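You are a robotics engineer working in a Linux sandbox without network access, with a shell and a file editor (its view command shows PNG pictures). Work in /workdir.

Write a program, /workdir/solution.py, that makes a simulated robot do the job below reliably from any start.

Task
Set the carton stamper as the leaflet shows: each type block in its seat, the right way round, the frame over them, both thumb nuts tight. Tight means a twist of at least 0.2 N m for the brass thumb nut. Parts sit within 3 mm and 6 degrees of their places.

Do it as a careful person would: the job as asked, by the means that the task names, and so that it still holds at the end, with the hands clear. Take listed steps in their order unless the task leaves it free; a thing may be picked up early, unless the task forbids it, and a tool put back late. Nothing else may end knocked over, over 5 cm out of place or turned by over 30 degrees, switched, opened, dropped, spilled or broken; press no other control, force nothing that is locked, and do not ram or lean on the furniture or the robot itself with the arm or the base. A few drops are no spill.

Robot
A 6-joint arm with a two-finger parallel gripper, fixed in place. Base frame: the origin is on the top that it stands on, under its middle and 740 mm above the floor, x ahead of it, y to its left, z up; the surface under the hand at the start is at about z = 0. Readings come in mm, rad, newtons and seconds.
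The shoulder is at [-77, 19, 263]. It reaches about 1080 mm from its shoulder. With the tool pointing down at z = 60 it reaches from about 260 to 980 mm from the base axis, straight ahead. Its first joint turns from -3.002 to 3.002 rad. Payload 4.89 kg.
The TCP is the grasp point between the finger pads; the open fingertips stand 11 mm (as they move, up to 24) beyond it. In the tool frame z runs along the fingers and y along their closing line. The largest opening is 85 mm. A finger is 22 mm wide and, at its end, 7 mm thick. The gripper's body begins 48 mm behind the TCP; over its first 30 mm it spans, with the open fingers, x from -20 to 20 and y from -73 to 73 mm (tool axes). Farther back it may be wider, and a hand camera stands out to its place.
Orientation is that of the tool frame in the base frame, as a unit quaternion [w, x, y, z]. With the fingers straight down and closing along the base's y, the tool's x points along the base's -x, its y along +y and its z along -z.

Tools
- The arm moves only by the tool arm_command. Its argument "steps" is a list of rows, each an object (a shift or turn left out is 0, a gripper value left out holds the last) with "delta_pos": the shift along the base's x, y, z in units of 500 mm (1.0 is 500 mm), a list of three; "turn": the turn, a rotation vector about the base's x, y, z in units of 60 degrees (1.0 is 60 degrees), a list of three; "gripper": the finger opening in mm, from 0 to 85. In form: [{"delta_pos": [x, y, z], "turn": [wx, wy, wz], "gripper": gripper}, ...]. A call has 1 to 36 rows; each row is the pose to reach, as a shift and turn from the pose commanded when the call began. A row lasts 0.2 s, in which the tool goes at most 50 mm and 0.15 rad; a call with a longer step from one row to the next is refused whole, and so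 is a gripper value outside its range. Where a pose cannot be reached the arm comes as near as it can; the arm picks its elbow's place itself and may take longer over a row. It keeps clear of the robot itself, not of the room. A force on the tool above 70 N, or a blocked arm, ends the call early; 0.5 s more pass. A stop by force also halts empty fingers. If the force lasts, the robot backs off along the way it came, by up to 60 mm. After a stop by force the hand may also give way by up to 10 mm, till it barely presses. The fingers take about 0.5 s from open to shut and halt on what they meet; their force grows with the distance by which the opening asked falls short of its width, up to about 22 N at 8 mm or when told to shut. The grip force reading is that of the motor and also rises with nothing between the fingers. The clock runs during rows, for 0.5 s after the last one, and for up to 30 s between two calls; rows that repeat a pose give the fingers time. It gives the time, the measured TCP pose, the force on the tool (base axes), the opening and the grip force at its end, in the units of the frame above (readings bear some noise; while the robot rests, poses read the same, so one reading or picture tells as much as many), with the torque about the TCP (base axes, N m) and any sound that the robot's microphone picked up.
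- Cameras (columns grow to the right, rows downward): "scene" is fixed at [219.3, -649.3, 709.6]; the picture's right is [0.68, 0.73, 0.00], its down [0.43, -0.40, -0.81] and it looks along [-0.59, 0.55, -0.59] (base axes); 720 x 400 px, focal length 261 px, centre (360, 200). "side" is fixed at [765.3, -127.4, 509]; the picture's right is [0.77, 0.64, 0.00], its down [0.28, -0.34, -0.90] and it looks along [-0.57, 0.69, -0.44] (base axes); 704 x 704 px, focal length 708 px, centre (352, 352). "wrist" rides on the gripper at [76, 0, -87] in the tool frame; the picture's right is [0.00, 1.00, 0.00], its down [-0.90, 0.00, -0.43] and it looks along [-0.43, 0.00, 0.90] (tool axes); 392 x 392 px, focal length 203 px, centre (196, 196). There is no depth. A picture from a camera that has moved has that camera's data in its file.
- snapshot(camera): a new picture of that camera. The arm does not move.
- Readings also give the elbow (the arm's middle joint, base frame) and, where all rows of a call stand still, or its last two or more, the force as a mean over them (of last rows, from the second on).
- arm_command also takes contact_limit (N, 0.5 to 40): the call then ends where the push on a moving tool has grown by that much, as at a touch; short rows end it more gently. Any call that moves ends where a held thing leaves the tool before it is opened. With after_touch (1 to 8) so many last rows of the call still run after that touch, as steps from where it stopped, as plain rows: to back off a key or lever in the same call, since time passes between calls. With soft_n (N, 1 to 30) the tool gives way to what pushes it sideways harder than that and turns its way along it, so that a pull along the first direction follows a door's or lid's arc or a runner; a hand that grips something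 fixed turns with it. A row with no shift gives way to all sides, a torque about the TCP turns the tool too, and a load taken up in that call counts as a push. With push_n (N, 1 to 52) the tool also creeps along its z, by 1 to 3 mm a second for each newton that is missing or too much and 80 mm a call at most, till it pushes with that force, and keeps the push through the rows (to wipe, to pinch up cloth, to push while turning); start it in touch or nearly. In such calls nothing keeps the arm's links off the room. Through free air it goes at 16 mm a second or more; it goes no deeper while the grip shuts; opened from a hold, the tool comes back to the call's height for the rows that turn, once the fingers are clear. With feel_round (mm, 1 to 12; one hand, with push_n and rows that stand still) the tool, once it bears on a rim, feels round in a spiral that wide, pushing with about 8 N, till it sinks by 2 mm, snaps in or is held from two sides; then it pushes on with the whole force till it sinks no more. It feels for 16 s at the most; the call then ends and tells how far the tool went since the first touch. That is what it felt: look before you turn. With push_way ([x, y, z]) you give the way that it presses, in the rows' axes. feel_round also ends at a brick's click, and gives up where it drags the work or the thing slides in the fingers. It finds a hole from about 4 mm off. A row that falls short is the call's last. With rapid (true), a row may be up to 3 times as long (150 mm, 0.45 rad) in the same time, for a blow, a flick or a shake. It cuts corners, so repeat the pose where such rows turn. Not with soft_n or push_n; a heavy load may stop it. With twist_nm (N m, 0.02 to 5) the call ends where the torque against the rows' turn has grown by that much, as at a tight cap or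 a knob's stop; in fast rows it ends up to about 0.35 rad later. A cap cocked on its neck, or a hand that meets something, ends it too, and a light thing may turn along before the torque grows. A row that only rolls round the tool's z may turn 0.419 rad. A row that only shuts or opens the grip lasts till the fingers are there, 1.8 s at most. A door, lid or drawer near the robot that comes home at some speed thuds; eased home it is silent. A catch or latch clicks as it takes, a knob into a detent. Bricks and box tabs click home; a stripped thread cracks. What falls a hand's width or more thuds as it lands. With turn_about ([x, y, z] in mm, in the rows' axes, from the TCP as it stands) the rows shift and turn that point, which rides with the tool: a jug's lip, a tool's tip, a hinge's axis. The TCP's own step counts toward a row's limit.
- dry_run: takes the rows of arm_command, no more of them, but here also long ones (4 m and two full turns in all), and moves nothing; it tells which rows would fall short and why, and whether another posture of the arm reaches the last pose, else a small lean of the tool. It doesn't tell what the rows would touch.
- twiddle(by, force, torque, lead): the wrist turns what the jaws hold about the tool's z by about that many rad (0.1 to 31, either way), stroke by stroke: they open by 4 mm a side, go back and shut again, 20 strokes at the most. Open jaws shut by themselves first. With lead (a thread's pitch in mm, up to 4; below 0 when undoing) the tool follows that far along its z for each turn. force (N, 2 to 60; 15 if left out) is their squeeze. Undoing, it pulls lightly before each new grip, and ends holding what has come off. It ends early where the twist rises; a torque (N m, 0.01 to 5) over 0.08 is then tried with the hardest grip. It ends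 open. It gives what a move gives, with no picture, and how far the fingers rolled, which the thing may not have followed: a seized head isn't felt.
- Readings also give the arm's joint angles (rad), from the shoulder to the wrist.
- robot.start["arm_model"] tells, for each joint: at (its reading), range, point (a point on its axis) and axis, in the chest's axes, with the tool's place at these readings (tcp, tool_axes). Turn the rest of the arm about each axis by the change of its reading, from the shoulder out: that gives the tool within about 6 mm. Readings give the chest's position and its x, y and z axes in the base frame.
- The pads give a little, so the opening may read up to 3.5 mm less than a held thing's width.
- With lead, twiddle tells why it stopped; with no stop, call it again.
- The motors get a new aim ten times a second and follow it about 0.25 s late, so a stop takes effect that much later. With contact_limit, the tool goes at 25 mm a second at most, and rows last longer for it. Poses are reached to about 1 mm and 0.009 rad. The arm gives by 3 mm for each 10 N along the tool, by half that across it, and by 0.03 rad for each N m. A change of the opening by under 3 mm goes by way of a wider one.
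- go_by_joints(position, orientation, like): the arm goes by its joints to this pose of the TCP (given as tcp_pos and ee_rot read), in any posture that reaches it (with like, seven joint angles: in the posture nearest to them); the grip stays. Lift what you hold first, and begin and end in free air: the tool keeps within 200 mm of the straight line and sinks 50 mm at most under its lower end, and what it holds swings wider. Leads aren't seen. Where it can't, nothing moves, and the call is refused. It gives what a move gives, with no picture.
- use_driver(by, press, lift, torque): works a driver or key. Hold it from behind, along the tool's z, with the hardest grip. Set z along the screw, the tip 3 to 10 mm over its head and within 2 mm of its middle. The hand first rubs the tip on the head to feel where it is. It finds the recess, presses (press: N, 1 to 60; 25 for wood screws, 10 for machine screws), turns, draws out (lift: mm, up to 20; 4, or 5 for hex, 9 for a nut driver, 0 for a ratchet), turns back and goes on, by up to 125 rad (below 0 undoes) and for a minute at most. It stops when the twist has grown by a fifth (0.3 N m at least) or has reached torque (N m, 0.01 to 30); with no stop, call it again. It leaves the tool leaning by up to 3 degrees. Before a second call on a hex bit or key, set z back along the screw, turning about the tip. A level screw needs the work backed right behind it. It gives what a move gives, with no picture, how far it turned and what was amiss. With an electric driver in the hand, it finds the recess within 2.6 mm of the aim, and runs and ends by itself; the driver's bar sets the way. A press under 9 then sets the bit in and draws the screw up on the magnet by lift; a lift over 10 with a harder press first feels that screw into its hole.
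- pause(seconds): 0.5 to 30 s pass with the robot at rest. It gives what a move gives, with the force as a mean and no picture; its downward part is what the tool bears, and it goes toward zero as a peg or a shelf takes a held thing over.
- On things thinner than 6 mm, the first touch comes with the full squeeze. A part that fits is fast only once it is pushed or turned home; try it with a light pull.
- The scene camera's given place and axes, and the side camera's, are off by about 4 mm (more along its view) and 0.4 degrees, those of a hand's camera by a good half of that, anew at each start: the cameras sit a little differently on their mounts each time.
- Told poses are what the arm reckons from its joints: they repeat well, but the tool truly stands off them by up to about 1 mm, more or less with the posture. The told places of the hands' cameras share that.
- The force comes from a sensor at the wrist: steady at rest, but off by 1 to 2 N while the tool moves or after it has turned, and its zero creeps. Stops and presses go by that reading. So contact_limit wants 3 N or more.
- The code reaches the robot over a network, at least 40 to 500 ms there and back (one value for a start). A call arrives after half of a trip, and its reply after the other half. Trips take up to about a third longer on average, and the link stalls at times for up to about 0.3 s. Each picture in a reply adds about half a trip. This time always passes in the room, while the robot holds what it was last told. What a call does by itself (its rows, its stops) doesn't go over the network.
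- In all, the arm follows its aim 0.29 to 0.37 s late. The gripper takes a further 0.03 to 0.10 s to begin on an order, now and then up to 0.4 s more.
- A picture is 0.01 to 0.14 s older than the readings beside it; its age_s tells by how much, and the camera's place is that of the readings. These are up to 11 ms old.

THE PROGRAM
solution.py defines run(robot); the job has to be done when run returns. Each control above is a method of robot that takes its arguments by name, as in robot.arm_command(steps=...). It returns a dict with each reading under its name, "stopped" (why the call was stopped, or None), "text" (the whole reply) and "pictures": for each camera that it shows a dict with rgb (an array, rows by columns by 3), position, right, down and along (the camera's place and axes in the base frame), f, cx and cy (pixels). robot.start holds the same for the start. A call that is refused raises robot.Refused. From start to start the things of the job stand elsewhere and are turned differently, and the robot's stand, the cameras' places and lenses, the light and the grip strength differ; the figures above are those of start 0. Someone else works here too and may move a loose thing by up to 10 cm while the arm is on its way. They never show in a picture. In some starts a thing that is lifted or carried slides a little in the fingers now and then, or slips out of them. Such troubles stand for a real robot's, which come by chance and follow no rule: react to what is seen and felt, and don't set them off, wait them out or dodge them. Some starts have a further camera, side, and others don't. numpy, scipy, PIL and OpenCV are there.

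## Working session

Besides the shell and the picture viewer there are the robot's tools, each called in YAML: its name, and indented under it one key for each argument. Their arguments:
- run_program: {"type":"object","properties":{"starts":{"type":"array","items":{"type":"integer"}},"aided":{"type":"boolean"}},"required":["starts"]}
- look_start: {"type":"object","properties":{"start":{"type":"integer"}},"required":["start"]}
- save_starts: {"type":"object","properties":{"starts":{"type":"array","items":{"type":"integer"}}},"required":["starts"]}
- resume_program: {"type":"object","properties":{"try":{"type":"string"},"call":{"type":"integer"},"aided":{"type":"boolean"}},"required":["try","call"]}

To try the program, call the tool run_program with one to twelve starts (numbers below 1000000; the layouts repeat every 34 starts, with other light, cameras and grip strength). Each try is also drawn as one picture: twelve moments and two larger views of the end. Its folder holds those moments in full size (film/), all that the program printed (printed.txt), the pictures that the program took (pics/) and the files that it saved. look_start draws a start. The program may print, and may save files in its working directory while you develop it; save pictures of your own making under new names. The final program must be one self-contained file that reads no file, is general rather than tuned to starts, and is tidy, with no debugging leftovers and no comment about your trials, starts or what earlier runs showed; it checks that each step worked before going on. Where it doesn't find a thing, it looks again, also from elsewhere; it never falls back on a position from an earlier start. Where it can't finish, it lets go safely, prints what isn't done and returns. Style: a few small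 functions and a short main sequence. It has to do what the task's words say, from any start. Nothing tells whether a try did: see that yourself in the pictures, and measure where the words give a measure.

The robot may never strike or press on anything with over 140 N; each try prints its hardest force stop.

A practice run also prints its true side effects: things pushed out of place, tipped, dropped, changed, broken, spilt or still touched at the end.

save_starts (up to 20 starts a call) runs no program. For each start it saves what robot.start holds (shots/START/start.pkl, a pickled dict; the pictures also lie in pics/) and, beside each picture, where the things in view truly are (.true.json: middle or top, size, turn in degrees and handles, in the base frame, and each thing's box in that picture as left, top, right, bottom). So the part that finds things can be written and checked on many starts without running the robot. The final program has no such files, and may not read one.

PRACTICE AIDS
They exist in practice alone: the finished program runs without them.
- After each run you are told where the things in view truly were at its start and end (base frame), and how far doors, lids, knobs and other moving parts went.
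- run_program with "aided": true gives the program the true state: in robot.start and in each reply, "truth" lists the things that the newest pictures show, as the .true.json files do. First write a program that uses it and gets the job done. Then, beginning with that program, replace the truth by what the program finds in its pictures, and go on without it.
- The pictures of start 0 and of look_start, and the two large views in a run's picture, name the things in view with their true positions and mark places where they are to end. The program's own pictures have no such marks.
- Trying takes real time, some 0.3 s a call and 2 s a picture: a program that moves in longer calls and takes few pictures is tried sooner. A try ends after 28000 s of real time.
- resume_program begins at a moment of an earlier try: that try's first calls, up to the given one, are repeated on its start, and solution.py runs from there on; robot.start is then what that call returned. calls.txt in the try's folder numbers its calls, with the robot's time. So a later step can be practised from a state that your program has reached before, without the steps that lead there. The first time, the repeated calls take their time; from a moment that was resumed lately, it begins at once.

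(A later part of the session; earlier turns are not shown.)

run_program:
  starts: [23,8,4]
  aided: true

```text
start 23: the program ran to its end; ended at 6 s after 11 calls; force stops 0; side effects: none; picture: runs/037_start23/film.png
truly, at the start (base frame, mm): steel stamp plate middle [242.0, 453.0, 19.0], turned -30.0 degrees; arrows block middle [65.0, 748.0, 16.0], turned 125.0 degrees; letter t block middle [278.0, 673.0, 21.0], turned -165.0 degrees; letter o block middle [197.0, 631.0, 21.0], turned 86.0 degrees; letter l block middle [206.0, 775.0, 21.0], turned 86.0 degrees; figure five block middle [262.0, 627.0, 21.0], turned 86.0 degrees; figure three block middle [203.0, 727.0, 21.0], turned 86.0 degrees; figure seven block middle [272.0, 770.0, 21.0], turned 86.0 degrees; figure two block middle [144.0, 655.0, 21.0], turned -77.0 degrees; figure four block middle [269.0, 722.0, 21.0], turned 86.0 degrees; silver clamping frame middle [156.0, 210.0, 27.0], turned 87.0 degrees; brass thumb nut middle [360.0, 176.0, 7.0], turned 167.0 degrees; brass thumb nut middle [310.0, 248.0, 7.0], turned 5.0 degrees; carton stamper leaflet middle [-65.0, 398.0, 133.0], turned 100.0 degrees; figure one block middle [200.0, 679.0, 21.0], turned 86.0 degrees; wooden type tray middle [201.0, 703.0, 6.0], turned 86.0 degrees
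truly, at the end (base frame, mm): steel stamp plate middle [242.0, 453.0, 19.0], turned -30.0 degrees; arrows block middle [65.0, 748.0, 16.0], turned 125.0 degrees; letter t block middle [278.0, 673.0, 21.0], turned -165.0 degrees; letter o block middle [197.0, 631.0, 21.0], turned 86.0 degrees; letter l block middle [206.0, 775.0, 21.0], turned 86.0 degrees; figure five block middle [262.0, 627.0, 21.0], turned 86.0 degrees; figure three block middle [203.0, 727.0, 21.0], turned 86.0 degrees; figure seven block middle [272.0, 770.0, 21.0], turned 86.0 degrees; figure two block middle [144.0, 655.0, 21.0], turned -77.0 degrees; figure four block middle [269.0, 722.0, 21.0], turned 86.0 degrees; silver clamping frame middle [156.0, 210.0, 27.0], turned 87.0 degrees; brass thumb nut middle [360.0, 176.0, 7.0], turned 167.0 degrees; brass thumb nut middle [310.0, 248.0, 7.0], turned 5.0 degrees; figure one block middle [200.0, 679.0, 21.0], turned 86.0 degrees; wooden parts board middle [194.0, 208.0, 9.0], turned 87.0 degrees; wooden type tray middle [201.0, 703.0, 6.0], turned 86.0 degrees
[(0.6, 165, -154, True), (0.8, 133, -131, True), (1, 122, -122, True), (1.2, 133, -117, True)]

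start 8: the program ran to its end; ended at 6 s after 11 calls; force stops 0; side effects: none; picture: runs/037_start8/film.png
truly, at the start (base frame, mm): steel stamp plate middle [160.0, 445.0, 19.0], turned -80.0 degrees; arrows block middle [124.0, 736.0, 21.0], turned 90.0 degrees; letter t block middle [256.0, 664.0, 21.0], turned 90.0 degrees; letter o block middle [237.0, 617.0, 21.0], turned 3.0 degrees; letter l block middle [241.0, 727.0, 21.0], turned -163.0 degrees; figure five block middle [342.0, 505.0, 16.0], turned 171.0 degrees; figure three block middle [190.0, 712.0, 21.0], turned 90.0 degrees; figure seven block middle [342.0, 737.0, 16.0], turned -126.0 degrees; figure two block middle [134.0, 644.0, 21.0], turned 180.0 degrees; figure four block middle [327.0, 679.0, 16.0], turned 72.0 degrees; silver clamping frame middle [157.0, 206.0, 27.0], turned 89.0 degrees; brass thumb nut middle [385.0, 166.0, 7.0], turned -77.0 degrees; brass thumb nut middle [379.0, 411.0, 7.0], turned -89.0 degrees; figure one block middle [190.0, 664.0, 21.0], turned 90.0 degrees; wooden type tray middle [190.0, 688.0, 6.0], turned 90.0 degrees
truly, at the end (base frame, mm): steel stamp plate middle [160.0, 445.0, 19.0], turned -80.0 degrees; arrows block middle [124.0, 736.0, 21.0], turned 90.0 degrees; letter t block middle [256.0, 664.0, 21.0], turned 90.0 degrees; letter o block middle [237.0, 617.0, 21.0], turned 3.0 degrees; letter l block middle [241.0, 727.0, 21.0], turned -163.0 degrees; figure five block middle [342.0, 505.0, 16.0], turned 171.0 degrees; figure three block middle [190.0, 712.0, 21.0], turned 90.0 degrees; figure seven block middle [342.0, 737.0, 16.0], turned -126.0 degrees; figure two block middle [134.0, 644.0, 21.0],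 turned 180.0 degrees; figure four block middle [327.0, 679.0, 16.0], turned 72.0 degrees; silver clamping frame middle [157.0, 206.0, 27.0], turned 89.0 degrees; brass thumb nut middle [385.0, 166.0, 7.0], turned -77.0 degrees; brass thumb nut middle [379.0, 411.0, 7.0], turned -89.0 degrees; figure one block middle [190.0, 664.0, 21.0], turned 90.0 degrees; wooden type tray middle [190.0, 688.0, 6.0], turned 90.0 degrees; wooden parts board middle [195.0, 205.0, 9.0], turned 89.0 degrees
[(0.6, 165, -154, True), (0.8, 133, -131, True), (1, 122, -122, True), (1.2, 133, -117, True)]

start 4: the program ran to its end; ended at 7 s after 12 calls; force stops 0; side effects: none; picture: runs/037_start4/film.png
truly, at the start (base frame, mm): steel stamp plate middle [217.0, 452.0, 19.0], turned 94.0 degrees; arrows block middle [75.0, 805.0, 16.0], turned -137.0 degrees; letter t block middle [263.0, 670.0, 21.0], turned 82.0 degrees; letter o block middle [191.0, 632.0, 21.0], turned 82.0 degrees; letter l block middle [203.0, 780.0, 21.0], turned -174.0 degrees; figure five block middle [256.0, 622.0, 21.0], turned 82.0 degrees; figure three block middle [144.0, 749.0, 21.0], turned 8.0 degrees; figure seven block middle [276.0, 765.0, 21.0], turned 82.0 degrees; figure two block middle [67.0, 529.0, 16.0], turned 94.0 degrees; figure four block middle [270.0, 717.0, 21.0], turned 82.0 degrees; silver clamping frame middle [158.0, 195.0, 27.0], turned 88.0 degrees; brass thumb nut middle [400.0, 308.0, 7.0], turned 44.0 degrees; brass thumb nut middle [344.0, 262.0, 7.0], turned 176.0 degrees; wooden parts board middle [196.0, 194.0, 9.0], turned 88.0 degrees; figure one block middle [198.0, 679.0, 21.0], turned 82.0 degrees; carton stamper leaflet middle [-92.0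, 402.0, 133.0], turned 92.0 degrees
truly, at the end (base frame, mm): steel stamp plate middle [217.0, 452.0, 19.0], turned 94.0 degrees; arrows block middle [75.0, 805.0, 16.0], turned -137.0 degrees; letter t block middle [263.0, 670.0, 21.0], turned 82.0 degrees; letter o block middle [191.0, 632.0, 21.0], turned 82.0 degrees; letter l block middle [203.0, 780.0, 21.0], turned -174.0 degrees; figure five block middle [256.0, 622.0, 21.0], turned 82.0 degrees; figure three block middle [144.0, 749.0, 21.0], turned 8.0 degrees; figure seven block middle [276.0, 765.0, 21.0], turned 82.0 degrees; figure two block middle [67.0, 529.0, 16.0], turned 94.0 degrees; figure four block middle [270.0, 717.0, 21.0], turned 82.0 degrees; silver clamping frame middle [158.0, 195.0, 27.0], turned 88.0 degrees; brass thumb nut middle [400.0, 308.0, 7.0], turned 44.0 degrees; brass thumb nut middle [344.0, 262.0, 7.0], turned 176.0 degrees; figure one block middle [198.0, 679.0, 21.0], turned 82.0 degrees; wooden type tray middle [201.0, 703.0, 6.0], turned 82.0 degrees; wooden parts board middle [196.0, 194.0, 9.0], turned 88.0 degrees
[(0.6, 165, -154, True), (0.8, 133, -131, True), (1, 122, -122, True), (1.2, 133, -117, True)]
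```

```bash
cd /workdir && wc src/*.py && cat src/m_arm.py
```

```text
  255  1263 10109 src/a_geom.py
  115   921  6857 src/b_edges.py
  111   828  5721 src/c_parts.py
  165  1065  7924 src/m_arm.py
  337  2163 16578 src/n_bench.py
  342  1895 14745 src/p_job.py
 1325  8135 61934 total
# ---------------------------------------------------------------- the arm

# Balls (tool x, y, z and radius) that enclose the hand, its camera and the wrist.
HAND = np.array([(0, 0, 0, 38), (0, 45, -55, 35), (0, -45, -55, 35), (72, 0, -95, 35), (-55, 0, -95, 35),
                 (0, 0, -160, 55), (0, 0, -240, 65)])
LEANS = DEG * np.array([0, 11, -11, 22, -22, 33, -33])
LEAN_RANGE = DEG * np.array([-30, 55])  # within it the camera and the wrist stay above the other parts
FINGERTIP, CAMERA = 24, (76, 0, -87)

# Heights of the hand at which a held part clears the other parts, and the fingers clear the label printer.
CARRY, OVERHEAD = 92, 165
WALL = -230  # the bench, and the robot's stand with it, has its back to a wall a little beyond this x


class Unfinished(Exception):
    """The job cannot be carried on."""


class Slipped(Exception):
    """A held part has left the fingers."""


def downward(x, y, z, yaw, lean=0.0):
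    """A hand pose with the fingers down, leaning about their closing line."""
    return pose(x, y, z, yaw) @ nudge([0, 0, 0, 0, np.pi + lean, 0])


def lean_of(up, yaw):
    """The lean of a hand at this yaw whose fingers point against a direction."""
    return np.arctan2(up[0] * np.cos(yaw) + up[1] * np.sin(yaw), up[2])


def posture(hand):
    """The first joint's angle at a hand pose, and the x at which the elbow then stands."""
    shoulder, upper_arm, forearm, elbow_aside, wrist_aside, wrist_ahead = (60, 0, 263), 425, 392, 138, 134, 100
    x, y, up = apply(hand, [0, 0, -242]) - shoulder
    out = np.sqrt(max(x * x + y * y - wrist_aside ** 2, 0))
    span = max(np.hypot(out - wrist_ahead, up), 1)
    bend = np.arccos(min((span ** 2 + upper_arm ** 2 - forearm ** 2) / (2 * upper_arm * span), 1))
    pitch = np.arctan2(up, out - wrist_ahead) + bend
    swing = np.arctan2(y, x) - np.arctan2(wrist_aside, out)
    return swing, apply(pose(*shoulder, swing), [upper_arm * np.cos(pitch), elbow_aside, 0])[0]


class Arm:
    """The robot with its last readings; `aim` is the pose last commanded, `held` the width of what it holds."""

    def __init__(self, robot):
        self.robot, self.leaflet, self.bulk, self.held = robot, None, HAND, 0
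        self.note(robot.start)
        self.aim = self.hand

    def note(self, reply):
        self.hand = pose(*reply["tcp_pos"])
        self.hand[:3, :3] = Rotation.from_quat(np.roll(reply["ee_rot"], -1)).as_matrix()
        self.opening, self.wrist, self.twist = reply["grip_width"], reply["joint angles"][-1], reply["ft_torque"][2]
        return reply

    def wrist_angle(self, hand):
        """The last joint's angle at a hand pose."""
        swing = posture(hand)[0] - posture(self.hand)[0]
        return wrap(self.wrist + swing - yaw_of(hand) + yaw_of(self.hand))

    def between(self, start, goal):
        """The straight way between two poses, turning as the wrist allows: its function and its turn."""
        turn = wrap(yaw_of(goal) - yaw_of(start))
        turn += 2 * np.pi * round((self.wrist_angle(start) - self.wrist_angle(goal) - turn) / (2 * np.pi))
        tilt = rotation_vector(pose(yaw=-turn) @ goal @ inv(start))

        def at(t):
            place = pose(yaw=turn * t) @ nudge([0, 0, 0, *tilt * t]) @ start
            place[:3, 3] = start[:3, 3] + t * (goal[:3, 3] - start[:3, 3])
            return place
        return at, abs(turn) + norm(tilt)

    def room(self, hand):
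        """By how much the hand and its load keep off the leaflet, and they and the elbow off the wall."""
        balls = apply(hand, self.bulk[:, :3])
        gaps = balls[:, 0] - WALL
        if self.leaflet is not None:
            x, _, z = apply(inv(self.leaflet), balls).T
            front = apply(inv(self.leaflet @ SHEET), balls)[:, 2]
            gaps = np.minimum(gaps, np.hypot((abs(x) - 210).clip(0), np.maximum(front, z - 267).clip(0)))
        return min(posture(hand)[1] - 100 - WALL, *(gaps - self.bulk[:, 3] - 5))

    def route(self, goal):
        """The corners of a clear way to a pose, or None: up, across and down, if need be by a detour."""
        def clear(start, end):
            way = map(self.between(start, end)[0], np.linspace(0, 1, 25))
            return abs(self.wrist_angle(end)) < 2.97 and all(self.room(place) > least for place in way)

        def outward(place):
            return pose(*place[:2, 3] * max(0, 450 / norm(place[:2, 3]) - 1)) @ place
        usual, least = min(OVERHEAD, max(self.aim[2, 3], goal[2, 3])), np.clip(self.room(self.aim) - 1, -12, 0)
        for height in (usual, usual + 60, usual + 150, 380, CARRY):
            start, end = (raised(place, max(0, height - place[2, 3])) for place in (self.aim, goal))
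            for via in (end, pose(*(end - start)[:3, 3]) @ start, outward(end), outward(start)):
                if clear(via, end) and clear(start, via):
                    return start, via, end, goal
        return None

    def rows(self, poses):
        """A call's rows for a way through some poses; their turns run on beyond half a turn."""
        rows, turn = [], np.zeros(3)
        for place in poses:
            short = rotation_vector(place @ inv(self.aim))
            turn = short if norm(short - turn) < np.pi else short * (1 - 2 * np.pi / norm(short))
            shift = place[:3, 3] - self.aim[:3, 3]
            rows.append({"delta_pos": (shift / 500).tolist(), "turn": (turn / (60 * DEG)).tolist()})
        return rows

    def can_reach(self, *goals):
        if all(abs(self.wrist_angle(goal)) < 2.9 and self.room(goal) > 0 for goal in goals) and self.route(goals[0]):
            way = [self.between(*leg)[0](t / 6) for leg in zip((self.aim, *goals), goals) for t in range(1, 7)]
            with suppress(self.robot.Refused):
                return "would fall short" not in self.robot.dry_run(steps=self.rows(way))
        return False

    def send(self, poses, grips=(), **options):
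        """One call with a row for each pose. Tells whether it ran to its end."""
        rows = self.rows(poses)
        for row, opening in zip(rows, grips):
            row["gripper"] = float(opening)
        reply = self.note(self.robot.arm_command(steps=rows, **options))
        arrived = not reply["stopped"] and "out of reach" not in reply["text"]
        self.aim = poses[-1] if arrived and "push_n" not in options else self.hand
        if self.opening < self.held / 2 and self.held:
            self.held, self.bulk = 0, HAND
            raise Slipped
        if "left the tool" in (reply["stopped"] or ""):
            return self.move(poses[-1], 10, **options)
        return arrived

    def move(self, goal, step=48.0, **options):
        """Goes straight to a pose, starting and ending gently."""
        at, turn = self.between(self.aim, goal)
        count = 1.5 * max(norm(goal[:3, 3] - self.aim[:3, 3]), 335 * turn) / step
        legs = int(count // 32) + 1
        ease = np.linspace(0, 1, int(count / legs) + 2)[1:]
        ease = ease ** 2 * (3 - 2 * ease)
        return count < 0.002 or all(self.send([at((leg + t) / legs) for t in ease], **options) for leg in range(legs))

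    def travel(self, goal):
        """Goes to a pose in free air; slowly with a bulky load."""
        corners = self.route(goal)
        if not (corners and all(self.move(corner, 48 if self.bulk is HAND else 20) for corner in corners)):
            raise Unfinished("the arm's way is blocked")

    def touch(self, goal, force=4):
        """Creeps towards a pose and stops at a touch. Gives the height left to go."""
        self.move(goal, 7, contact_limit=force)
        return self.hand[2, 3] - goal[2, 3]

    def lift(self, by, step=30.0):
        return self.move(raised(self.aim, by), step)

    def rise_to(self, height):
        return self.lift(max(0, height - self.aim[2, 3]))

    def grip(self, opening):
        self.held, self.bulk = 0, HAND
        self.send([self.aim], [opening])
        return self.opening
```

```bash
cd /workdir && cat src/n_bench.py
```

```text
# ---------------------------------------------------------------- finding things

class Bench:
    """The arm, what is known of the things on the bench, and the ways of looking at them."""

    def __init__(self, robot):
        self.arm, self.mount, self.plate = Arm(robot), np.eye(4), None
        self.overview, self.surveyed = [], 0
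        self.faces, self.done = {}, set()
        self.last_seen, self.misses = None, 0

    def look(self, hand=None):
        arm = self.arm
        if hand is not None:
            arm.travel(hand)
        view = View(arm.robot.snapshot(camera="wrist")["pictures"]["wrist"], arm.hand, arm.opening, self.mount)
        if arm.leaflet is not None:
            view.hide(arm.leaflet @ SHEET, 212, 150)
        return view

    def look_from(self, hands):
        return [self.look(hand) for hand in hands if self.arm.can_reach(hand)]

    def look_at(self, point, *offsets):
        """Views of a point, with the hand at these offsets (tool axes) from it; none if it is out of reach."""
        for lean, turn in product(LEANS, np.array([0, 60, -60, 120, -120]) + 15 * (self.surveyed % 3 - 1)):
            hands = [downward(*point, bearing(point) + turn * DEG, lean) @ pose(*offset) for offset in offsets]
            if self.arm.can_reach(*hands):
                return [self.look(hand) for hand in hands]
        return []

    def look_round(self, centre, turns, out, height, lean=0):
        """Views from a ring over a centre: outwards, or inwards if `out` is below zero."""
        return self.look_from(pose(*centre[:2], 0, bearing(centre) + turn * DEG) @ downward(out, 0, height, 0, lean * DEG)
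                              for turn in turns)

    def over_plate(self, hand):
        """Where to look at the plate from, on the way to a hand pose on it."""
        return self.plate @ downward(0, 0, CARRY, yaw_of(hand)) @ pose(15)

    def can_place(self, hand):
        return self.arm.can_reach(self.over_plate(hand), self.plate @ hand)

    def survey(self):
        """A new overview of the bench, each time from other places."""
        shift, out, height = ((0, 170, 340), (25, 230, 360), (-25, 120, 350))[self.surveyed % 3]
        turns = shift + np.array([-140, -85, -30, 30, 85, 140])
        self.overview, self.surveyed = self.look_round(self.plate[:3, 3], turns, out, height), self.surveyed + 1
        return self.overview

    def surveys(self):
        """The overview at hand, then up to three new ones."""
        return filter(None, chain([self.overview], (self.survey() for _ in range(3))))


def measure_plate(bench, near):
    """The plate's pose if it lies near a point, else None. Its yellow strip tells which way round it is."""
    views = bench.look_at(near, (0, 70, -340), (0, -70, -340), (-130, 0, -340))
    if not views:
        return None
    place, _ = best(pattern.search(views, near, 100, 5, 60) for pattern in PLATES)
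    place, share = fit_edges(views, place, PLATE_EDGES, UPRIGHT, OFF_STEEL)
    sides = apply(place, [grid(35, 1, 1, 12) + [0, y, 0] for y in (-58.5, 58.5)])
    front, back = np.max([mosaic([view], yellowness, sides).mean((1, 2)) for view in views], axis=0)
    log('plate?', desc(place), share, front - back)
    if share < 0.3 or abs(front - back) < 0.35:
        return None
    return pose(*place[:2, 3], 0, yaw_of(place) + np.pi * (back > front))


def find_plate(bench):
    """Looks for the plate from high up, in one direction after another."""
    here, yaw, views, mistaken = level(bench.arm.aim[:, 3], 0), yaw_of(bench.arm.aim), [], []
    here *= 500 / norm(here)
    for height, turn in product((420, 540), (0, 120, 240, 60, 180, 300)):
        views += bench.look_from([downward(*here[:2], height, yaw + turn * DEG)])
        place, match = best(pattern.search(views, here, 600, 10, 24, mistaken) for pattern in PLATES if views)
        if match > (0.45 if len(views) > 2 else 0.6):
            if (plate := measure_plate(bench, place[:3, 3])) is not None:
                return plate
            mistaken = mistaken[-2:] + [place[:3, 3]]
    raise Unfinished("the stamp plate was not found")


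def find_leaflet(bench):
    views, centre = [], bench.plate[:3, 3]
    for turns in ((-140, -50, 40, 130), (-95, -5, 85)):
        views += bench.look_round(centre, turns, 60, 420, -22)
        place, match = LEAFLET.search(views, centre, 600, 15, 48)
        if match > 0.5:
            return LEAFLET.search(views, place[:3, 3], 30, 4, 180)[0]
    raise Unfinished("the leaflet, which the hand must keep clear of, was not found")


def calibrate(views, plate):
    """The plate's pose and the camera's error on its mount, from views of the plate's outline."""
    def errors(trial):
        for view in views:
            view.camera = view.told @ nudge(trial[6:])
        return edge_errors(views, matches, plate @ nudge(trial[:6]))
    change = np.zeros(12)
    for reach in (10, 6, 4, 2, 2):
        matches = [match_edges(view, plate @ nudge(change[:6]), PLATE_EDGES, reach, OFF_STEEL) for view in views]
        change = solve(errors, [9, 9, 0, 0, 0, 0.1, 3, 3, 4, 0.01, 0.01, 0.01], change, reach / 4)
        errors(change)
    return plate @ nudge(change[:6]), nudge(change[6:]), edge_share(views, matches, plate @ nudge(change[:6]))


def get_bearings(bench):
    """Finds the plate and the leaflet, and measures how the camera sits on the hand."""
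    x, _, z = bench.arm.aim[:3, 3]
    bench.arm.move(pose(max(0, -x), 0, max(0, 340 - z)) @ bench.arm.aim)
    for shift in (0, 20, -20):
        bench.plate = find_plate(bench)
        bench.arm.leaflet = find_leaflet(bench)
        views = bench.look_round(bench.plate[:3, 3], shift + np.array([110, -10, -130]), 40, 130)
        views += bench.look_round(bench.plate[:3, 3], shift + np.array([-70, 50]), 95, 150)
        if len(views) > 2:
            plate, mount, share = calibrate(views, bench.plate)
            if share > 0.65:
                bench.plate, bench.mount = plate, mount
                return
    raise Unfinished("the camera could not be checked against the plate")


def fit_plate(views, plate):
    """The plate's pose by its edges or, where the frame hides those, by the type; None if it has been moved."""
    place, share = fit_edges(views, plate, PLATE_EDGES, FLAT, OFF_STEEL)
    log('plate', desc(inv(plate) @ place), share)
    if share > 0.5:
        return place
    place, match = SET_TYPE.fit(views, plate, FLAT)
    log('plate by type', desc(inv(plate) @ place), match)
    return place if match > 0.6 else None


def track_plate(bench, hand=None):
    """Measures the plate anew and gives the views; low down if a hand pose on the plate tells how to turn."""
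    for _ in range(3):
        if hand is None:
            views = bench.look_at(bench.plate[:3, 3], (-45, 55, -135), (-45, -55, -135))
        else:
            views = [bench.look(bench.over_plate(hand))]
        if views and (place := fit_plate(views, bench.plate)) is not None:
            bench.plate = place
            return views
        dbg('plate lost')
        bench.plate, bench.overview, bench.faces = find_plate(bench), [], {}
    raise Unfinished("the stamp plate could not be measured")


def check_seats(bench):
    """Notes which blocks sit in their seats, the right way round."""
    views = track_plate(bench)
    for name in SEATS:
        seats = bench.plate @ block_seats(name)
        face, match = TYPE[name].fit(views, seats[0], UPRIGHT)
        if match > 0.5: log('check', name, desc(inv(seats[0]) @ face), match)
        if match > 0.85 and sits(face, seats, 2.7, 5):
            bench.done.add(name)
            bench.faces[name] = face
        elif name in bench.done:
            dbg('unseated', name)
            bench.done.remove(name)
            bench.faces.pop(name, None)


def free_spots(bench):
    """Points of bare table with room for the fingers, the nearest to the plate first."""
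    points = bench.plate[:3, 3] + grid(330, 330, 3)
    away = norm(points - bench.plate[:3, 3], axis=-1)
    overview = bench.survey()
    colour = mosaic(overview, blueness, points)
    table = np.median(colour[(away > 125) & (away < 160)])
    bare = (abs(colour - table) < 0.13) & (mosaic(overview, bright_red, points + [0, 0, 32]) < 0.08)
    room = 3 * ndimage.distance_transform_edt(ndimage.median_filter(bare, 3))
    points, cost = points[::8, ::8], (away + 15 * (70 - room).clip(0))[::8, ::8]
    return points[cost < 700][np.argsort(cost[cost < 700])][:40]


def read_type(view, spot):
    """The upright block that a view shows near a spot: its name, its face's pose and the match."""
    return best((name, *face.fit([view], face.search([view], spot, 14, 1.0, 24)[0], FLAT))
                for name, face in TYPE.items())


def unread(bench, spot):
    """Whether a point is well clear of every block that has been noted."""
    return not any((abs(apply(inv(face), spot) + [0, 0, 15.5]) < block_size(name) / 2 + [6, 2, 8]).all()
                   for name, face in bench.faces.items())


def read_from_above(bench, near):
    """Notes the blocks that stand round a point."""
    near = level(near, 36)
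    for view in bench.look_at(near, (-50, 0, -135)):
        for spot in spots([view], bright_red, near, 100, 0.06)[:14]:
            name, face, match = read_type(view, spot) if unread(bench, spot) else (None, None, 0)
            if match > 0.87:
                bench.faces.setdefault(name, face)


def read_tumbled(bench, name, near):
    """Notes a block that lies near a point in any way; if its face does not tell, it is the one named."""
    def allowed(middle):
        return middle[2, 3] > abs(middle[2, :3]) @ block_size(name) / 2 - 8 and unread(bench, middle[:3, 3])
    views = bench.look_round(near, range(-144, 180, 72), -60, OVERHEAD, -15)
    for height in (32, 62) if views else ():
        centres = [level(near, height), *spots(views, paleness, level(near, height), 70, 0.1)]
        for centre in [centre for centre in centres if unread(bench, centre)][:5]:
            middle, match = block_solid(name).find(views, centre, allowed)
            log('tumbled', name, centre, len(views), match, middle is not None and desc(middle))
            if match > 0.17:
                face = middle @ pose(z=15.5)
                if tilt_of(face) < 10 * DEG:
                    name, face, _ = read_type(views[0], face[:3, 3])
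                bench.faces[name] = face
                return


def block_leads(bench, name):
    """Looks for blocks, a place at a time: where one was last, then at the red and the pale spots of overviews."""
    middle = bench.plate[:3, 3] + [0, 0, 34]
    last = middle if bench.last_seen is None else bench.last_seen
    if bench.last_seen is not None:
        yield read_from_above(bench, last)
        yield read_tumbled(bench, name, last)
    for overview in bench.surveys():
        for spot in spots(overview, bright_red, middle, 550, 0.04)[:14]:
            if unread(bench, spot):
                yield read_from_above(bench, spot)
        pale = spots(overview, paleness, middle, 550, 0.1)[:24]
        for spot in sorted(pale, key=lambda s: norm(s - last) + 200 * (not unread(bench, s)))[:8]:
            yield read_tumbled(bench, name, spot)
        bench.faces = {known: face for known, face in bench.faces.items() if known in bench.done}


def find_block(bench, name):
    """Roughly where a block's face is."""
    if name in bench.faces or any(name in bench.faces for _ in block_leads(bench, name)):
        return bench.faces.pop(name)
    raise Unfinished(f"type block {name} was not found")


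def measure_block(bench, name, rough, hand):
    """A block's face from two close views over a hand pose, or None if it is not there."""
    views = bench.look_from([hand @ pose(-70, 0, -118), hand @ pose(z=-45)])
    if not views:
        return None
    face, _ = best(TYPE[name].search(views, level(rough[:, 3], z), 14, 1.0, 24) for z in range(31, 80, 6))
    if name == "O" and apart(face, rough)[1] > np.pi / 2:
        face = face @ pose(yaw=np.pi)
    upright, upright_match = TYPE[name].fit(views, face, UPRIGHT)
    leaning, match = TYPE[name].fit(views, upright, FREE)
    log('block', name, desc(leaning), tilt_of(leaning) / DEG, match, 100 * (match - upright_match))
    if match < 0.85 or read_type(views[0], upright[:3, 3])[0] != name:
        return None
    return upright if tilt_of(leaning) < 10 * DEG else leaning


def measure_frame(bench, near):
    """The frame's pose if it lies near a point, else None."""
    views = bench.look_at(level(near, 22), (-40, 45, -150), (-40, -45, -150))
    views += bench.look_round(near, (-120, 120), -50, OVERHEAD, -10)
    if len(views) < 2:
        return None
    rough, _ = best(FRAME_OUTLINE.search(views, level(near, z), 80, 2, 120) for z in (6, 14, 23, 35, 47))
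    for view, y in product(views, (26, -26)):
        view.hide(bench.plate @ pose(0, y, SEATED_FACE), 69, 12.5)
    tilts = product((0, 0.2, -0.2, 0.4, -0.4), (0, 0.17, -0.17))
    starts = [raised(bench.plate, SEATED_FRAME)] + [rough @ nudge([0, 0, 0, *tilt, 0]) for tilt in tilts]
    fits = [fit_edges(views, start, FRAME_EDGES, [4, 4, 6, 0.1, 0.1, 0.05]) for start in starts]
    place, match = best((place, share + FRAME_OUTLINE.fit(views, place, [0.2, 0.2, 0, 0, 0, 0])[1]) for place, share in fits)
    log('frame', desc(rough), desc(place), match)
    return place if match > 1.1 else None


def find_frame(bench):
    """Looks for the frame where it was last, then round the plate and on it."""
    middle = bench.plate[:3, 3] + [0, 0, 22]
    searched = (near for views in bench.surveys()
                for near in (FRAME.search(views, middle, 520, 7, avoid=[middle])[0][:3, 3], middle))
    for near in chain([bench.last_seen], searched):
        if near is not None and (place := measure_frame(bench, near)) is not None:
            return place
    raise Unfinished("the clamping frame was not found")


def measure_flat_nut(views, near):
    """The pose of the top of a nut that shows its top or its underside, and the match."""
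    side = best(NUT.search(views, level(near, z), 14, 1.0, 1) for z in range(8, 60, 4))[0]
    upright = NUT.fit(views, side, UPRIGHT)[0]
    tilts = [(0, 0)] + [(0.6 * np.cos(a), 0.6 * np.sin(a)) for a in np.arange(6) * 60 * DEG]
    starts = [upright @ nudge([0, 0, -4, *tilt, 0]) @ pose(z=4) for tilt in tilts]
    top, match = best(NUT.fit(views, start, FREE) for start in starts)
    underside, other_match = best(NUT_UNDERSIDE.fit(views, start, FREE) for start in starts)
    log('nut', desc(top), match, 'under', desc(underside), 100 * (other_match - match))
    if other_match > match + 0.01:
        return underside @ nudge([0, 0, -9, np.pi, 0, 0]), other_match
    return upright if tilt_of(top) < 7 * DEG else top, match


def measure_nut(bench, near):
    """The pose of a nut's top if one lies near a point, else None. Views in which it glares are left out."""
    near = level(near, 25)
    views = bench.look_at(near, (-76, 0, -90), (-50, 90, -85))
    flat, flat_match = best(NUT.search([view], near, 25, 1.0, 1) for view in views)
    profile, match = best(NUT_ON_EDGE.search([view], near, 25, 1.0) for view in views[:1])
    log('nut above', near, flat_match, match)
    if flat_match < 0.55 and match < 0.75:
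        return None
    near = (profile if match > flat_match else flat)[:3, 3]
    views = bench.look_at(near, (-100, 68, -85), (-40, 65, -85), (0, 0, -75), (-40, -65, -85), (-100, -68, -85))
    views = sorted(views, key=lambda view: NUT.search([view], near, 14, 1.0, 1)[1])[2:]
    if not views:
        return None
    top, flat_match = measure_flat_nut(views, near)
    if match > flat_match:
        middle = best(NUT_ON_EDGE.search(views, level(near, z), 8, 1.0) for z in range(13, 60, 3))[0]
        top = pose(*middle[:3, 3], yaw_of(profile)) @ nudge([4.5, 0, 0, 0, np.pi / 2, 0])
    return top if max(match, flat_match) > 0.78 else None


def find_nut(bench):
    """A nut other than one that has been tightened."""
    def loose(point):
        x, y, _ = apply(inv(bench.plate), point)
        return all(np.hypot(x - stud, y) > 15 for name, stud in STUDS.items() if name in bench.done)
    middle = bench.plate[:3, 3] + [0, 0, 20]
    yellow = (spot for views in bench.surveys() for spot in spots(views, brass, middle, 550, 0.1)[:6])
    for near in chain([bench.last_seen], filter(loose, yellow)):
        top = None if near is None else measure_nut(bench, near)
        if top is not None and loose(top[:3, 3]):
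            return top
    raise Unfinished("a thumb nut was not found")
```

```bash
cd /workdir && cat src/p_job.py
```

```text
# ---------------------------------------------------------------- handling parts

def let_go(bench, by=8):
    arm = bench.arm
    bench.last_seen = apply(arm.hand, [0, 0, 16])
    arm.grip(arm.opening + by)
    arm.move(arm.aim @ pose(z=-20), 8)
    arm.rise_to(max(CARRY, arm.aim[2, 3] + 20))


def run_up(grasp):
    """Where the hand begins to feel its way to a grasp: farther off if it leans."""
    return grasp @ pose(z=-45 if grasp[2, 2] < -0.99 else -90)


def take(bench, grasp, width, room=11):
    """Grips a part of this width. Tells whether that worked."""
    arm = bench.arm
    arm.grip(width + room)
    arm.travel(run_up(grasp))
    short = arm.touch(grasp)
    if short > 1:
        arm.lift(1.5)
    if short < 4 and abs(arm.grip(0) - width) < min(3.5, width / 2):
        arm.held, bench.misses = arm.opening, 0
        return True
    dbg('not taken', short, arm.opening)
    bench.misses += 1
    let_go(bench, width + room - arm.opening)
    return False


def reachable(bench, grasps):
    """The grasps that the arm can reach, leaving out as many of the first as have been missed."""
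    fit = (grasp for grasp in grasps if bench.arm.can_reach(run_up(grasp), grasp))
    options = list(islice(fit, bench.misses + 2))
    if not options:
        raise Unfinished("a part is out of reach")
    return options[bench.misses % len(options):]


def stances(part, yaws):
    """Yaws and leans for gripping a part: first leaning as it does, then upright, then any."""
    leaning = [(yaw, np.clip(lean_of(part[:3, 2], yaw), *LEAN_RANGE)) for yaw in yaws[:2]]
    leaning.sort(key=lambda stance: -stance[1])
    return (leaning if tilt_of(part) > 25 * DEG else []) + [(yaw, lean) for lean in LEANS for yaw in yaws]


def set_aside(bench, part, grasp, width):
    """Stands a part on bare table, as upright as the hand can turn it, so that it can be gripped better."""
    arm, places = bench.arm, free_spots(bench)
    yaw = yaw_of(grasp)
    lean = np.clip(wrap(lean_of(-grasp[:3, 2], yaw) - lean_of(part[:3, 2], yaw)), *LEAN_RANGE)
    if not take(bench, grasp, width, 14):
        return
    arm.rise_to(max(CARRY, arm.aim[2, 3] + 25))
    for spot, turn in product(places, np.copysign(90 * DEG, arm.wrist) * np.array([-1, 1])):
        hand = downward(*spot[:2], 0, bearing(spot) + turn, lean) @ pose(z=-FINGERTIP)
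        over = raised(hand, CARRY - hand[2, 3])
        if arm.can_reach(over, hand, downward(*spot[:2], 25, yaw_of(hand))):
            arm.travel(over)
            arm.touch(hand, 3)
            dbg('set aside', desc(arm.hand), tilt_of(part) / DEG)
            return let_go(bench, 12)
    raise Unfinished("there is no room to set a part down")


def insert(arm, goal):
    """Lowers a held part into its place, feeling round for it if it stops too high."""
    for reach in (3, 5):
        if arm.touch(raised(goal, -2)) > 4.5:
            log("feel from", desc(inv(goal) @ arm.hand))
            arm.send([arm.aim] * 2, push_n=6, feel_round=reach)
        log('inserted', desc(inv(goal) @ arm.hand))
        if arm.hand[2, 3] < goal[2, 3] + 4:
            return
        if reach == 3:
            arm.lift(5)
            arm.move(raised(goal, arm.aim[2, 3] - goal[2, 3]))


# ---------------------------------------------------------------- the type blocks

def block_grasps(face):
    """Hand poses that grip a block's body along its two most level axes, by choice across the type's height."""
    sides = np.argsort(abs(face[2, :3]) + [0, -0.3, 0.2])[:2]
    yaws = [bearing(face[:3, axis]) + turn for axis in sides for turn in (np.pi / 2, -np.pi / 2)]
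    tip = apply(face, [0, 0, -9]) - [0, 0, 2 + 5 * face[2, 2]]
    return [downward(*tip, yaw, lean) @ pose(z=-FINGERTIP) for yaw, lean in stances(face, yaws)]


def block_width(name, hold):
    """How wide a block is between the fingers: its body, or from below its flange."""
    size = block_size(name) - (0 if hold[2, 2] > 0.4 else np.array([2, 9, 0]))
    return size[abs(hold[:3, 1]).argmax()]


def plan_block(bench, name, face):
    """How to hold a block, and the seat that this hold can bring it to; None if it must be set aside first."""
    holds = [inv(face) @ grasp for grasp in reachable(bench, block_grasps(face))]
    if tilt_of(face) < DEG:
        holds.sort(key=lambda hold: norm(apply(face @ hold, CAMERA) - bench.plate[:3, 3]))
        for hold, seat in product(holds, block_seats(name)):
            if abs(hold[0, 0]) > 0.999 and bench.can_place(seat @ hold):
                return hold, seat
    return holds[0], None


def seat_block(bench, name, seat, hold):
    """Carries the gripped block to its seat, allowing for how far it has slid down in the fingers."""
    arm = bench.arm
    arm.rise_to(max(CARRY, arm.aim[2, 3] + 25))
    track_plate(bench, seat @ hold)
    view = bench.look(raised(bench.plate @ seat @ hold, 41))
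    face = arm.hand @ inv(hold)
    slid, match = best(TYPE[name].fit([view], raised(face, -by), [0, 0.3, 3, 0, 0, 0.02]) for by in (0, 4, 8))
    slide = np.clip(face[2, 3] - slid[2, 3], 0, 12) * (match > 0.7)
    log('slide', face[2, 3] - slid[2, 3], match)
    insert(arm, raised(bench.plate @ seat @ hold, slide))
    let_go(bench)
    check_seats(bench)


def set_block(bench, name):
    """Brings a block into its seat, or one stage nearer to that."""
    rough = face = find_block(bench, name)
    hold, seat = plan_block(bench, name, rough)
    width = block_width(name, hold)
    if tilt_of(rough) < DEG:
        bench.arm.grip(width + 11)
        face = measure_block(bench, name, rough, rough @ hold)
    if face is None:
        dbg('block gone', name)
        bench.last_seen, bench.overview = rough[:3, 3], []
    elif sits(face, bench.plate @ block_seats(name), 2.7, 5):
        dbg('sits after all', name)
        bench.done.add(name)
    elif apart(face, rough)[1] > 9 * DEG:
        bench.faces[name] = face
    elif seat is None:
        set_aside(bench, face, face @ hold, width)
    elif take(bench, face @ hold, width, 11):
        hold[[0, 2], 3] = (inv(face) @ bench.arm.hand @ pose(z=20))[[0, 2], 3] + [0, 20]
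        seat_block(bench, name, seat, hold)


# ---------------------------------------------------------------- the frame

def lower_frame(bench, seat, hold):
    """Lowers the held frame over the studs, after looking how it hangs in the fingers."""
    arm = bench.arm
    tab = pose(0, np.copysign(52, hold[1, 3]), 7)
    edges = FRAME_EDGES - [*tab[:3, 3], 0, 0, 0, 0]
    arm.travel(raised(bench.plate @ seat @ hold, 55))
    for height in (35, 24, 24, 24):
        view = bench.look()
        starts = [arm.hand @ inv(hold) @ tab @ nudge([0, 0, z, 0, pitch * DEG, 0]) for z in (0, -5) for pitch in (0, 8, -8, 16, -16)]
        place, share = best(fit_edges([view], start, edges, [3, 0.5, 3, 0.03, 0.1, 0.01]) for start in starts)
        log('frame in hand', desc(inv(starts[0]) @ place), share)
        if share > 0.4:
            hold = tab @ inv(place) @ arm.hand
        arm.move(raised(bench.plate @ seat @ hold, height), 10)
        if height < 30:
            left = arm.touch(bench.plate @ seat @ hold)
            log('frame left', left)
            if left < 13:
                return
            arm.lift(10)
    insert(arm, bench.plate @ seat @ hold)


def plan_frame(bench, frame, seats):
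    """How to hold the frame by one of its tabs, and the way round in which that can bring it to the plate."""
    tabs = (-52, 52) if bench.misses % 2 else (52, -52)
    for lean, y, turn in product(LEANS, tabs, (0, np.pi)):
        hold = downward(0, y, 1 + 11 * abs(np.sin(lean)), turn, lean) @ pose(z=-FINGERTIP)
        if bench.arm.can_reach(run_up(frame @ hold), frame @ hold, raised(frame @ hold, 65)):
            for seat in sorted(seats, key=lambda seat: apart(bench.plate @ seat, frame)[1]):
                if bench.can_place(seat @ hold):
                    return hold, seat
    raise Unfinished("the frame is out of reach")


def set_frame(bench, name):
    """Lays the frame over the blocks, or finds it lying there."""
    arm = bench.arm
    frame, seats = find_frame(bench), [pose(z=SEATED_FRAME, yaw=turn) for turn in (0, np.pi)]
    if sits(frame, bench.plate @ seats, 3.5, 3.5):
        return bench.done.add(name)
    hold, seat = plan_frame(bench, frame, seats)
    if (abs(apply(inv(bench.plate) @ frame, FRAME_EDGES[:, :3])[:, :2]) > (115, 72)).any(1).all():
        track_plate(bench, seat @ hold)  # unless the frame has fallen on it and hides it
    if take(bench, frame @ hold, 4, 12):
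        hold = inv(frame) @ arm.hand
        outline = apply(inv(hold), grid(100, 50, 50).reshape(-1, 3))
        arm.bulk = np.vstack([HAND, np.insert(outline, 3, 10, axis=1)])
        arm.lift(max(45, 87 - frame[2, 3]), 15)
        lower_frame(bench, seat, hold)
        let_go(bench, 4)
        bench.last_seen = bench.plate[:3, 3]


# ---------------------------------------------------------------- the thumb nuts

def nut_grasps(bench, top):
    """Hand poses that grip a nut's head: along its level line, or where the ground beside it is most even."""
    centre = apply(top, [0, 0, -4.5])
    yaws = bearing(centre) + DEG * np.array([0, 30, -30, 60, -60, 90, -90, 120, -120])
    if abs(top[2, 2]) < np.cos(7 * DEG):
        yaws = bearing(top[:3, 2]) + DEG * np.array([0, 180, 20, -20])
    else:
        view, pads = bench.look(), np.vstack([grid(12, 6, 2, -6) + [0, y, 0] for y in (22, -22)])
        ground = mosaic([view], blueness, np.array([apply(pose(*centre, yaw), pads) for yaw in yaws]))
        uneven = (abs(ground - np.median(ground)) > 0.12).mean((1, 2))
        yaws = yaws[np.argsort(uneven + 0.002 * np.arange(len(yaws)))][:max(4, (uneven < uneven.min() + 0.03).sum())]
    return [downward(*centre, yaw, lean) @ pose(9 * np.tanh(2 * lean), 0, -20.5) for yaw, lean in stances(top, yaws)]


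def pull_tight(arm, end, idle):
    """Turns the gripped nut on in small steps, up to a pose. Lets go, and gives the twist that it bore."""
    while arm.twist - idle < TWIST + 0.06 and wrap(yaw_of(arm.aim) - yaw_of(end)) > 0:
        arm.send([arm.aim @ pose(yaw=1.2 * DEG)])
        log('  pull', arm.twist - idle, arm.opening)
    borne = arm.twist
    arm.grip(31)
    log('  borne', borne - arm.twist)
    return borne - arm.twist


def screw_down(arm, grasp, rise):
    """Runs a nut down by its rise in short strokes that keep the fingers off the blocks. Tells if it is tight."""
    arm.grip(31)
    arm.travel(raised(grasp, 35))
    if arm.touch(raised(grasp, rise)) > 3:
        return False
    idle = arm.twist
    for stroke in range(int(9 * rise) + 25):
        left = max(0, rise - stroke / 9)
        turned = [raised(grasp, left) @ pose(yaw=angle * DEG) for angle in np.linspace(-20, 20, 5 if left > 1.2 else 13)]
        arm.send([arm.aim, raised(grasp, left)] + turned[:1] * 3, [31] * 4 + [0])
        spare = idle + SNUG - arm.twist
        free = spare > 0.03 and arm.send(turned[1:], twist_nm=spare) and arm.twist < idle + SNUG
        log('stroke', stroke, free, spare, arm.twist - idle, arm.opening, arm.last['contact_force'])
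        if arm.opening < 20:
            return False
        if not free:
            if pull_tight(arm, turned[-1] @ pose(yaw=6 * DEG), idle) > TWIST:
                return True
            idle = arm.twist
            arm.move(raised(grasp, left))
    return False


def tighten_nut(bench, seat, hand, rise):
    """Screws down the nut on a stud. Tells whether it bore the twist and is seen to lie on the frame."""
    track_plate(bench, hand)
    tight = screw_down(bench.arm, bench.plate @ hand, max(0, rise))
    let_go(bench, 31 - bench.arm.opening)
    check_seats(bench)
    top = measure_nut(bench, (bench.plate @ seat)[:3, 3])
    log('nut done', tight, top is not None and desc(inv(bench.plate @ seat) @ top))
    return tight and top is not None and tilt_of(top) < DEG and apart(top, bench.plate @ seat)[0] < 2.7


def start_nut(bench, top, hand):
    """Carries the gripped nut to its stud and sets it on the thread."""
    arm = bench.arm
    goal = raised(hand, STARTED_NUT - SEATED_NUT) @ pose(-apply(inv(arm.hand), top[:3, 3])[0])
    arm.rise_to(max(CARRY, arm.aim[2, 3] + 25))
    track_plate(bench, hand)
    arm.travel(raised(bench.plate @ goal, 25))
    insert(arm, bench.plate @ goal)
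    let_go(bench, 31 - arm.opening)
    bench.overview = []


def set_nut(bench, name):
    """Tightens a nut that is on its stud, or brings one a stage nearer to that."""
    top, seat = find_nut(bench), pose(STUDS[name], 0, SEATED_NUT)
    hand = min((seat @ downward(0, 0, 16, turn) for turn in (0, np.pi)),
               key=lambda hand: abs(bench.arm.wrist_angle(bench.plate @ hand)))
    x, y, rise = apply(inv(bench.plate @ seat), top[:3, 3])
    if np.hypot(x, y) < 3 and rise < 8.5 and tilt_of(top) < DEG:
        if tighten_nut(bench, seat, hand, rise):
            bench.done.add(name)
        return
    grasp = reachable(bench, nut_grasps(bench, top))[0]
    if tilt_of(top) > DEG or grasp[2, 2] > -0.999:
        set_aside(bench, top, grasp, 25)
    elif take(bench, grasp, 25, 12):
        start_nut(bench, top, hand)


# ---------------------------------------------------------------- the job

STEPS = {**dict.fromkeys(SEATS, set_block), "frame": set_frame, **dict.fromkeys(STUDS, set_nut)}


def undone(bench):
    return [name for name in STEPS if name not in bench.done]


def carry_out(bench, name):
    """Works at a step till it is seen to be done."""
    bench.last_seen, bench.misses = None, 0
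    for _ in range(14):
        log('--', name)
        try:
            STEPS[name](bench, name)
        except Slipped:
            dbg('slipped', name, desc(bench.arm.hand))
            bench.last_seen, bench.overview = level(bench.arm.hand[:, 3], 30), []
        if name in bench.done:
            return
    raise Unfinished(f"the {name} would not go into its place")


def withdraw(bench):
    """Puts down whatever is still held and takes the hand clear."""
    arm = bench.arm
    if arm.held:
        with suppress(Slipped, arm.robot.Refused):
            arm.touch(raised(arm.aim, FINGERTIP - arm.aim[2, 3]))
            let_go(bench)
    with suppress(Unfinished, arm.robot.Refused):
        arm.travel(raised(arm.aim, 100))


def run(robot):
    bench = Bench(robot)
    try:
        get_bearings(bench)
        check_seats(bench)
        for name in [*SEATS, *STEPS]:  # the blocks come up twice, in case one is knocked from its seat
            if name not in bench.done:
                carry_out(bench, name)
    except (Unfinished, robot.Refused) as trouble:
        print(f"Stopped: {trouble}.")
    withdraw(bench)
    print(f"Not done: {', '.join(undone(bench))}." if undone(bench) else "The stamper is set.")
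```

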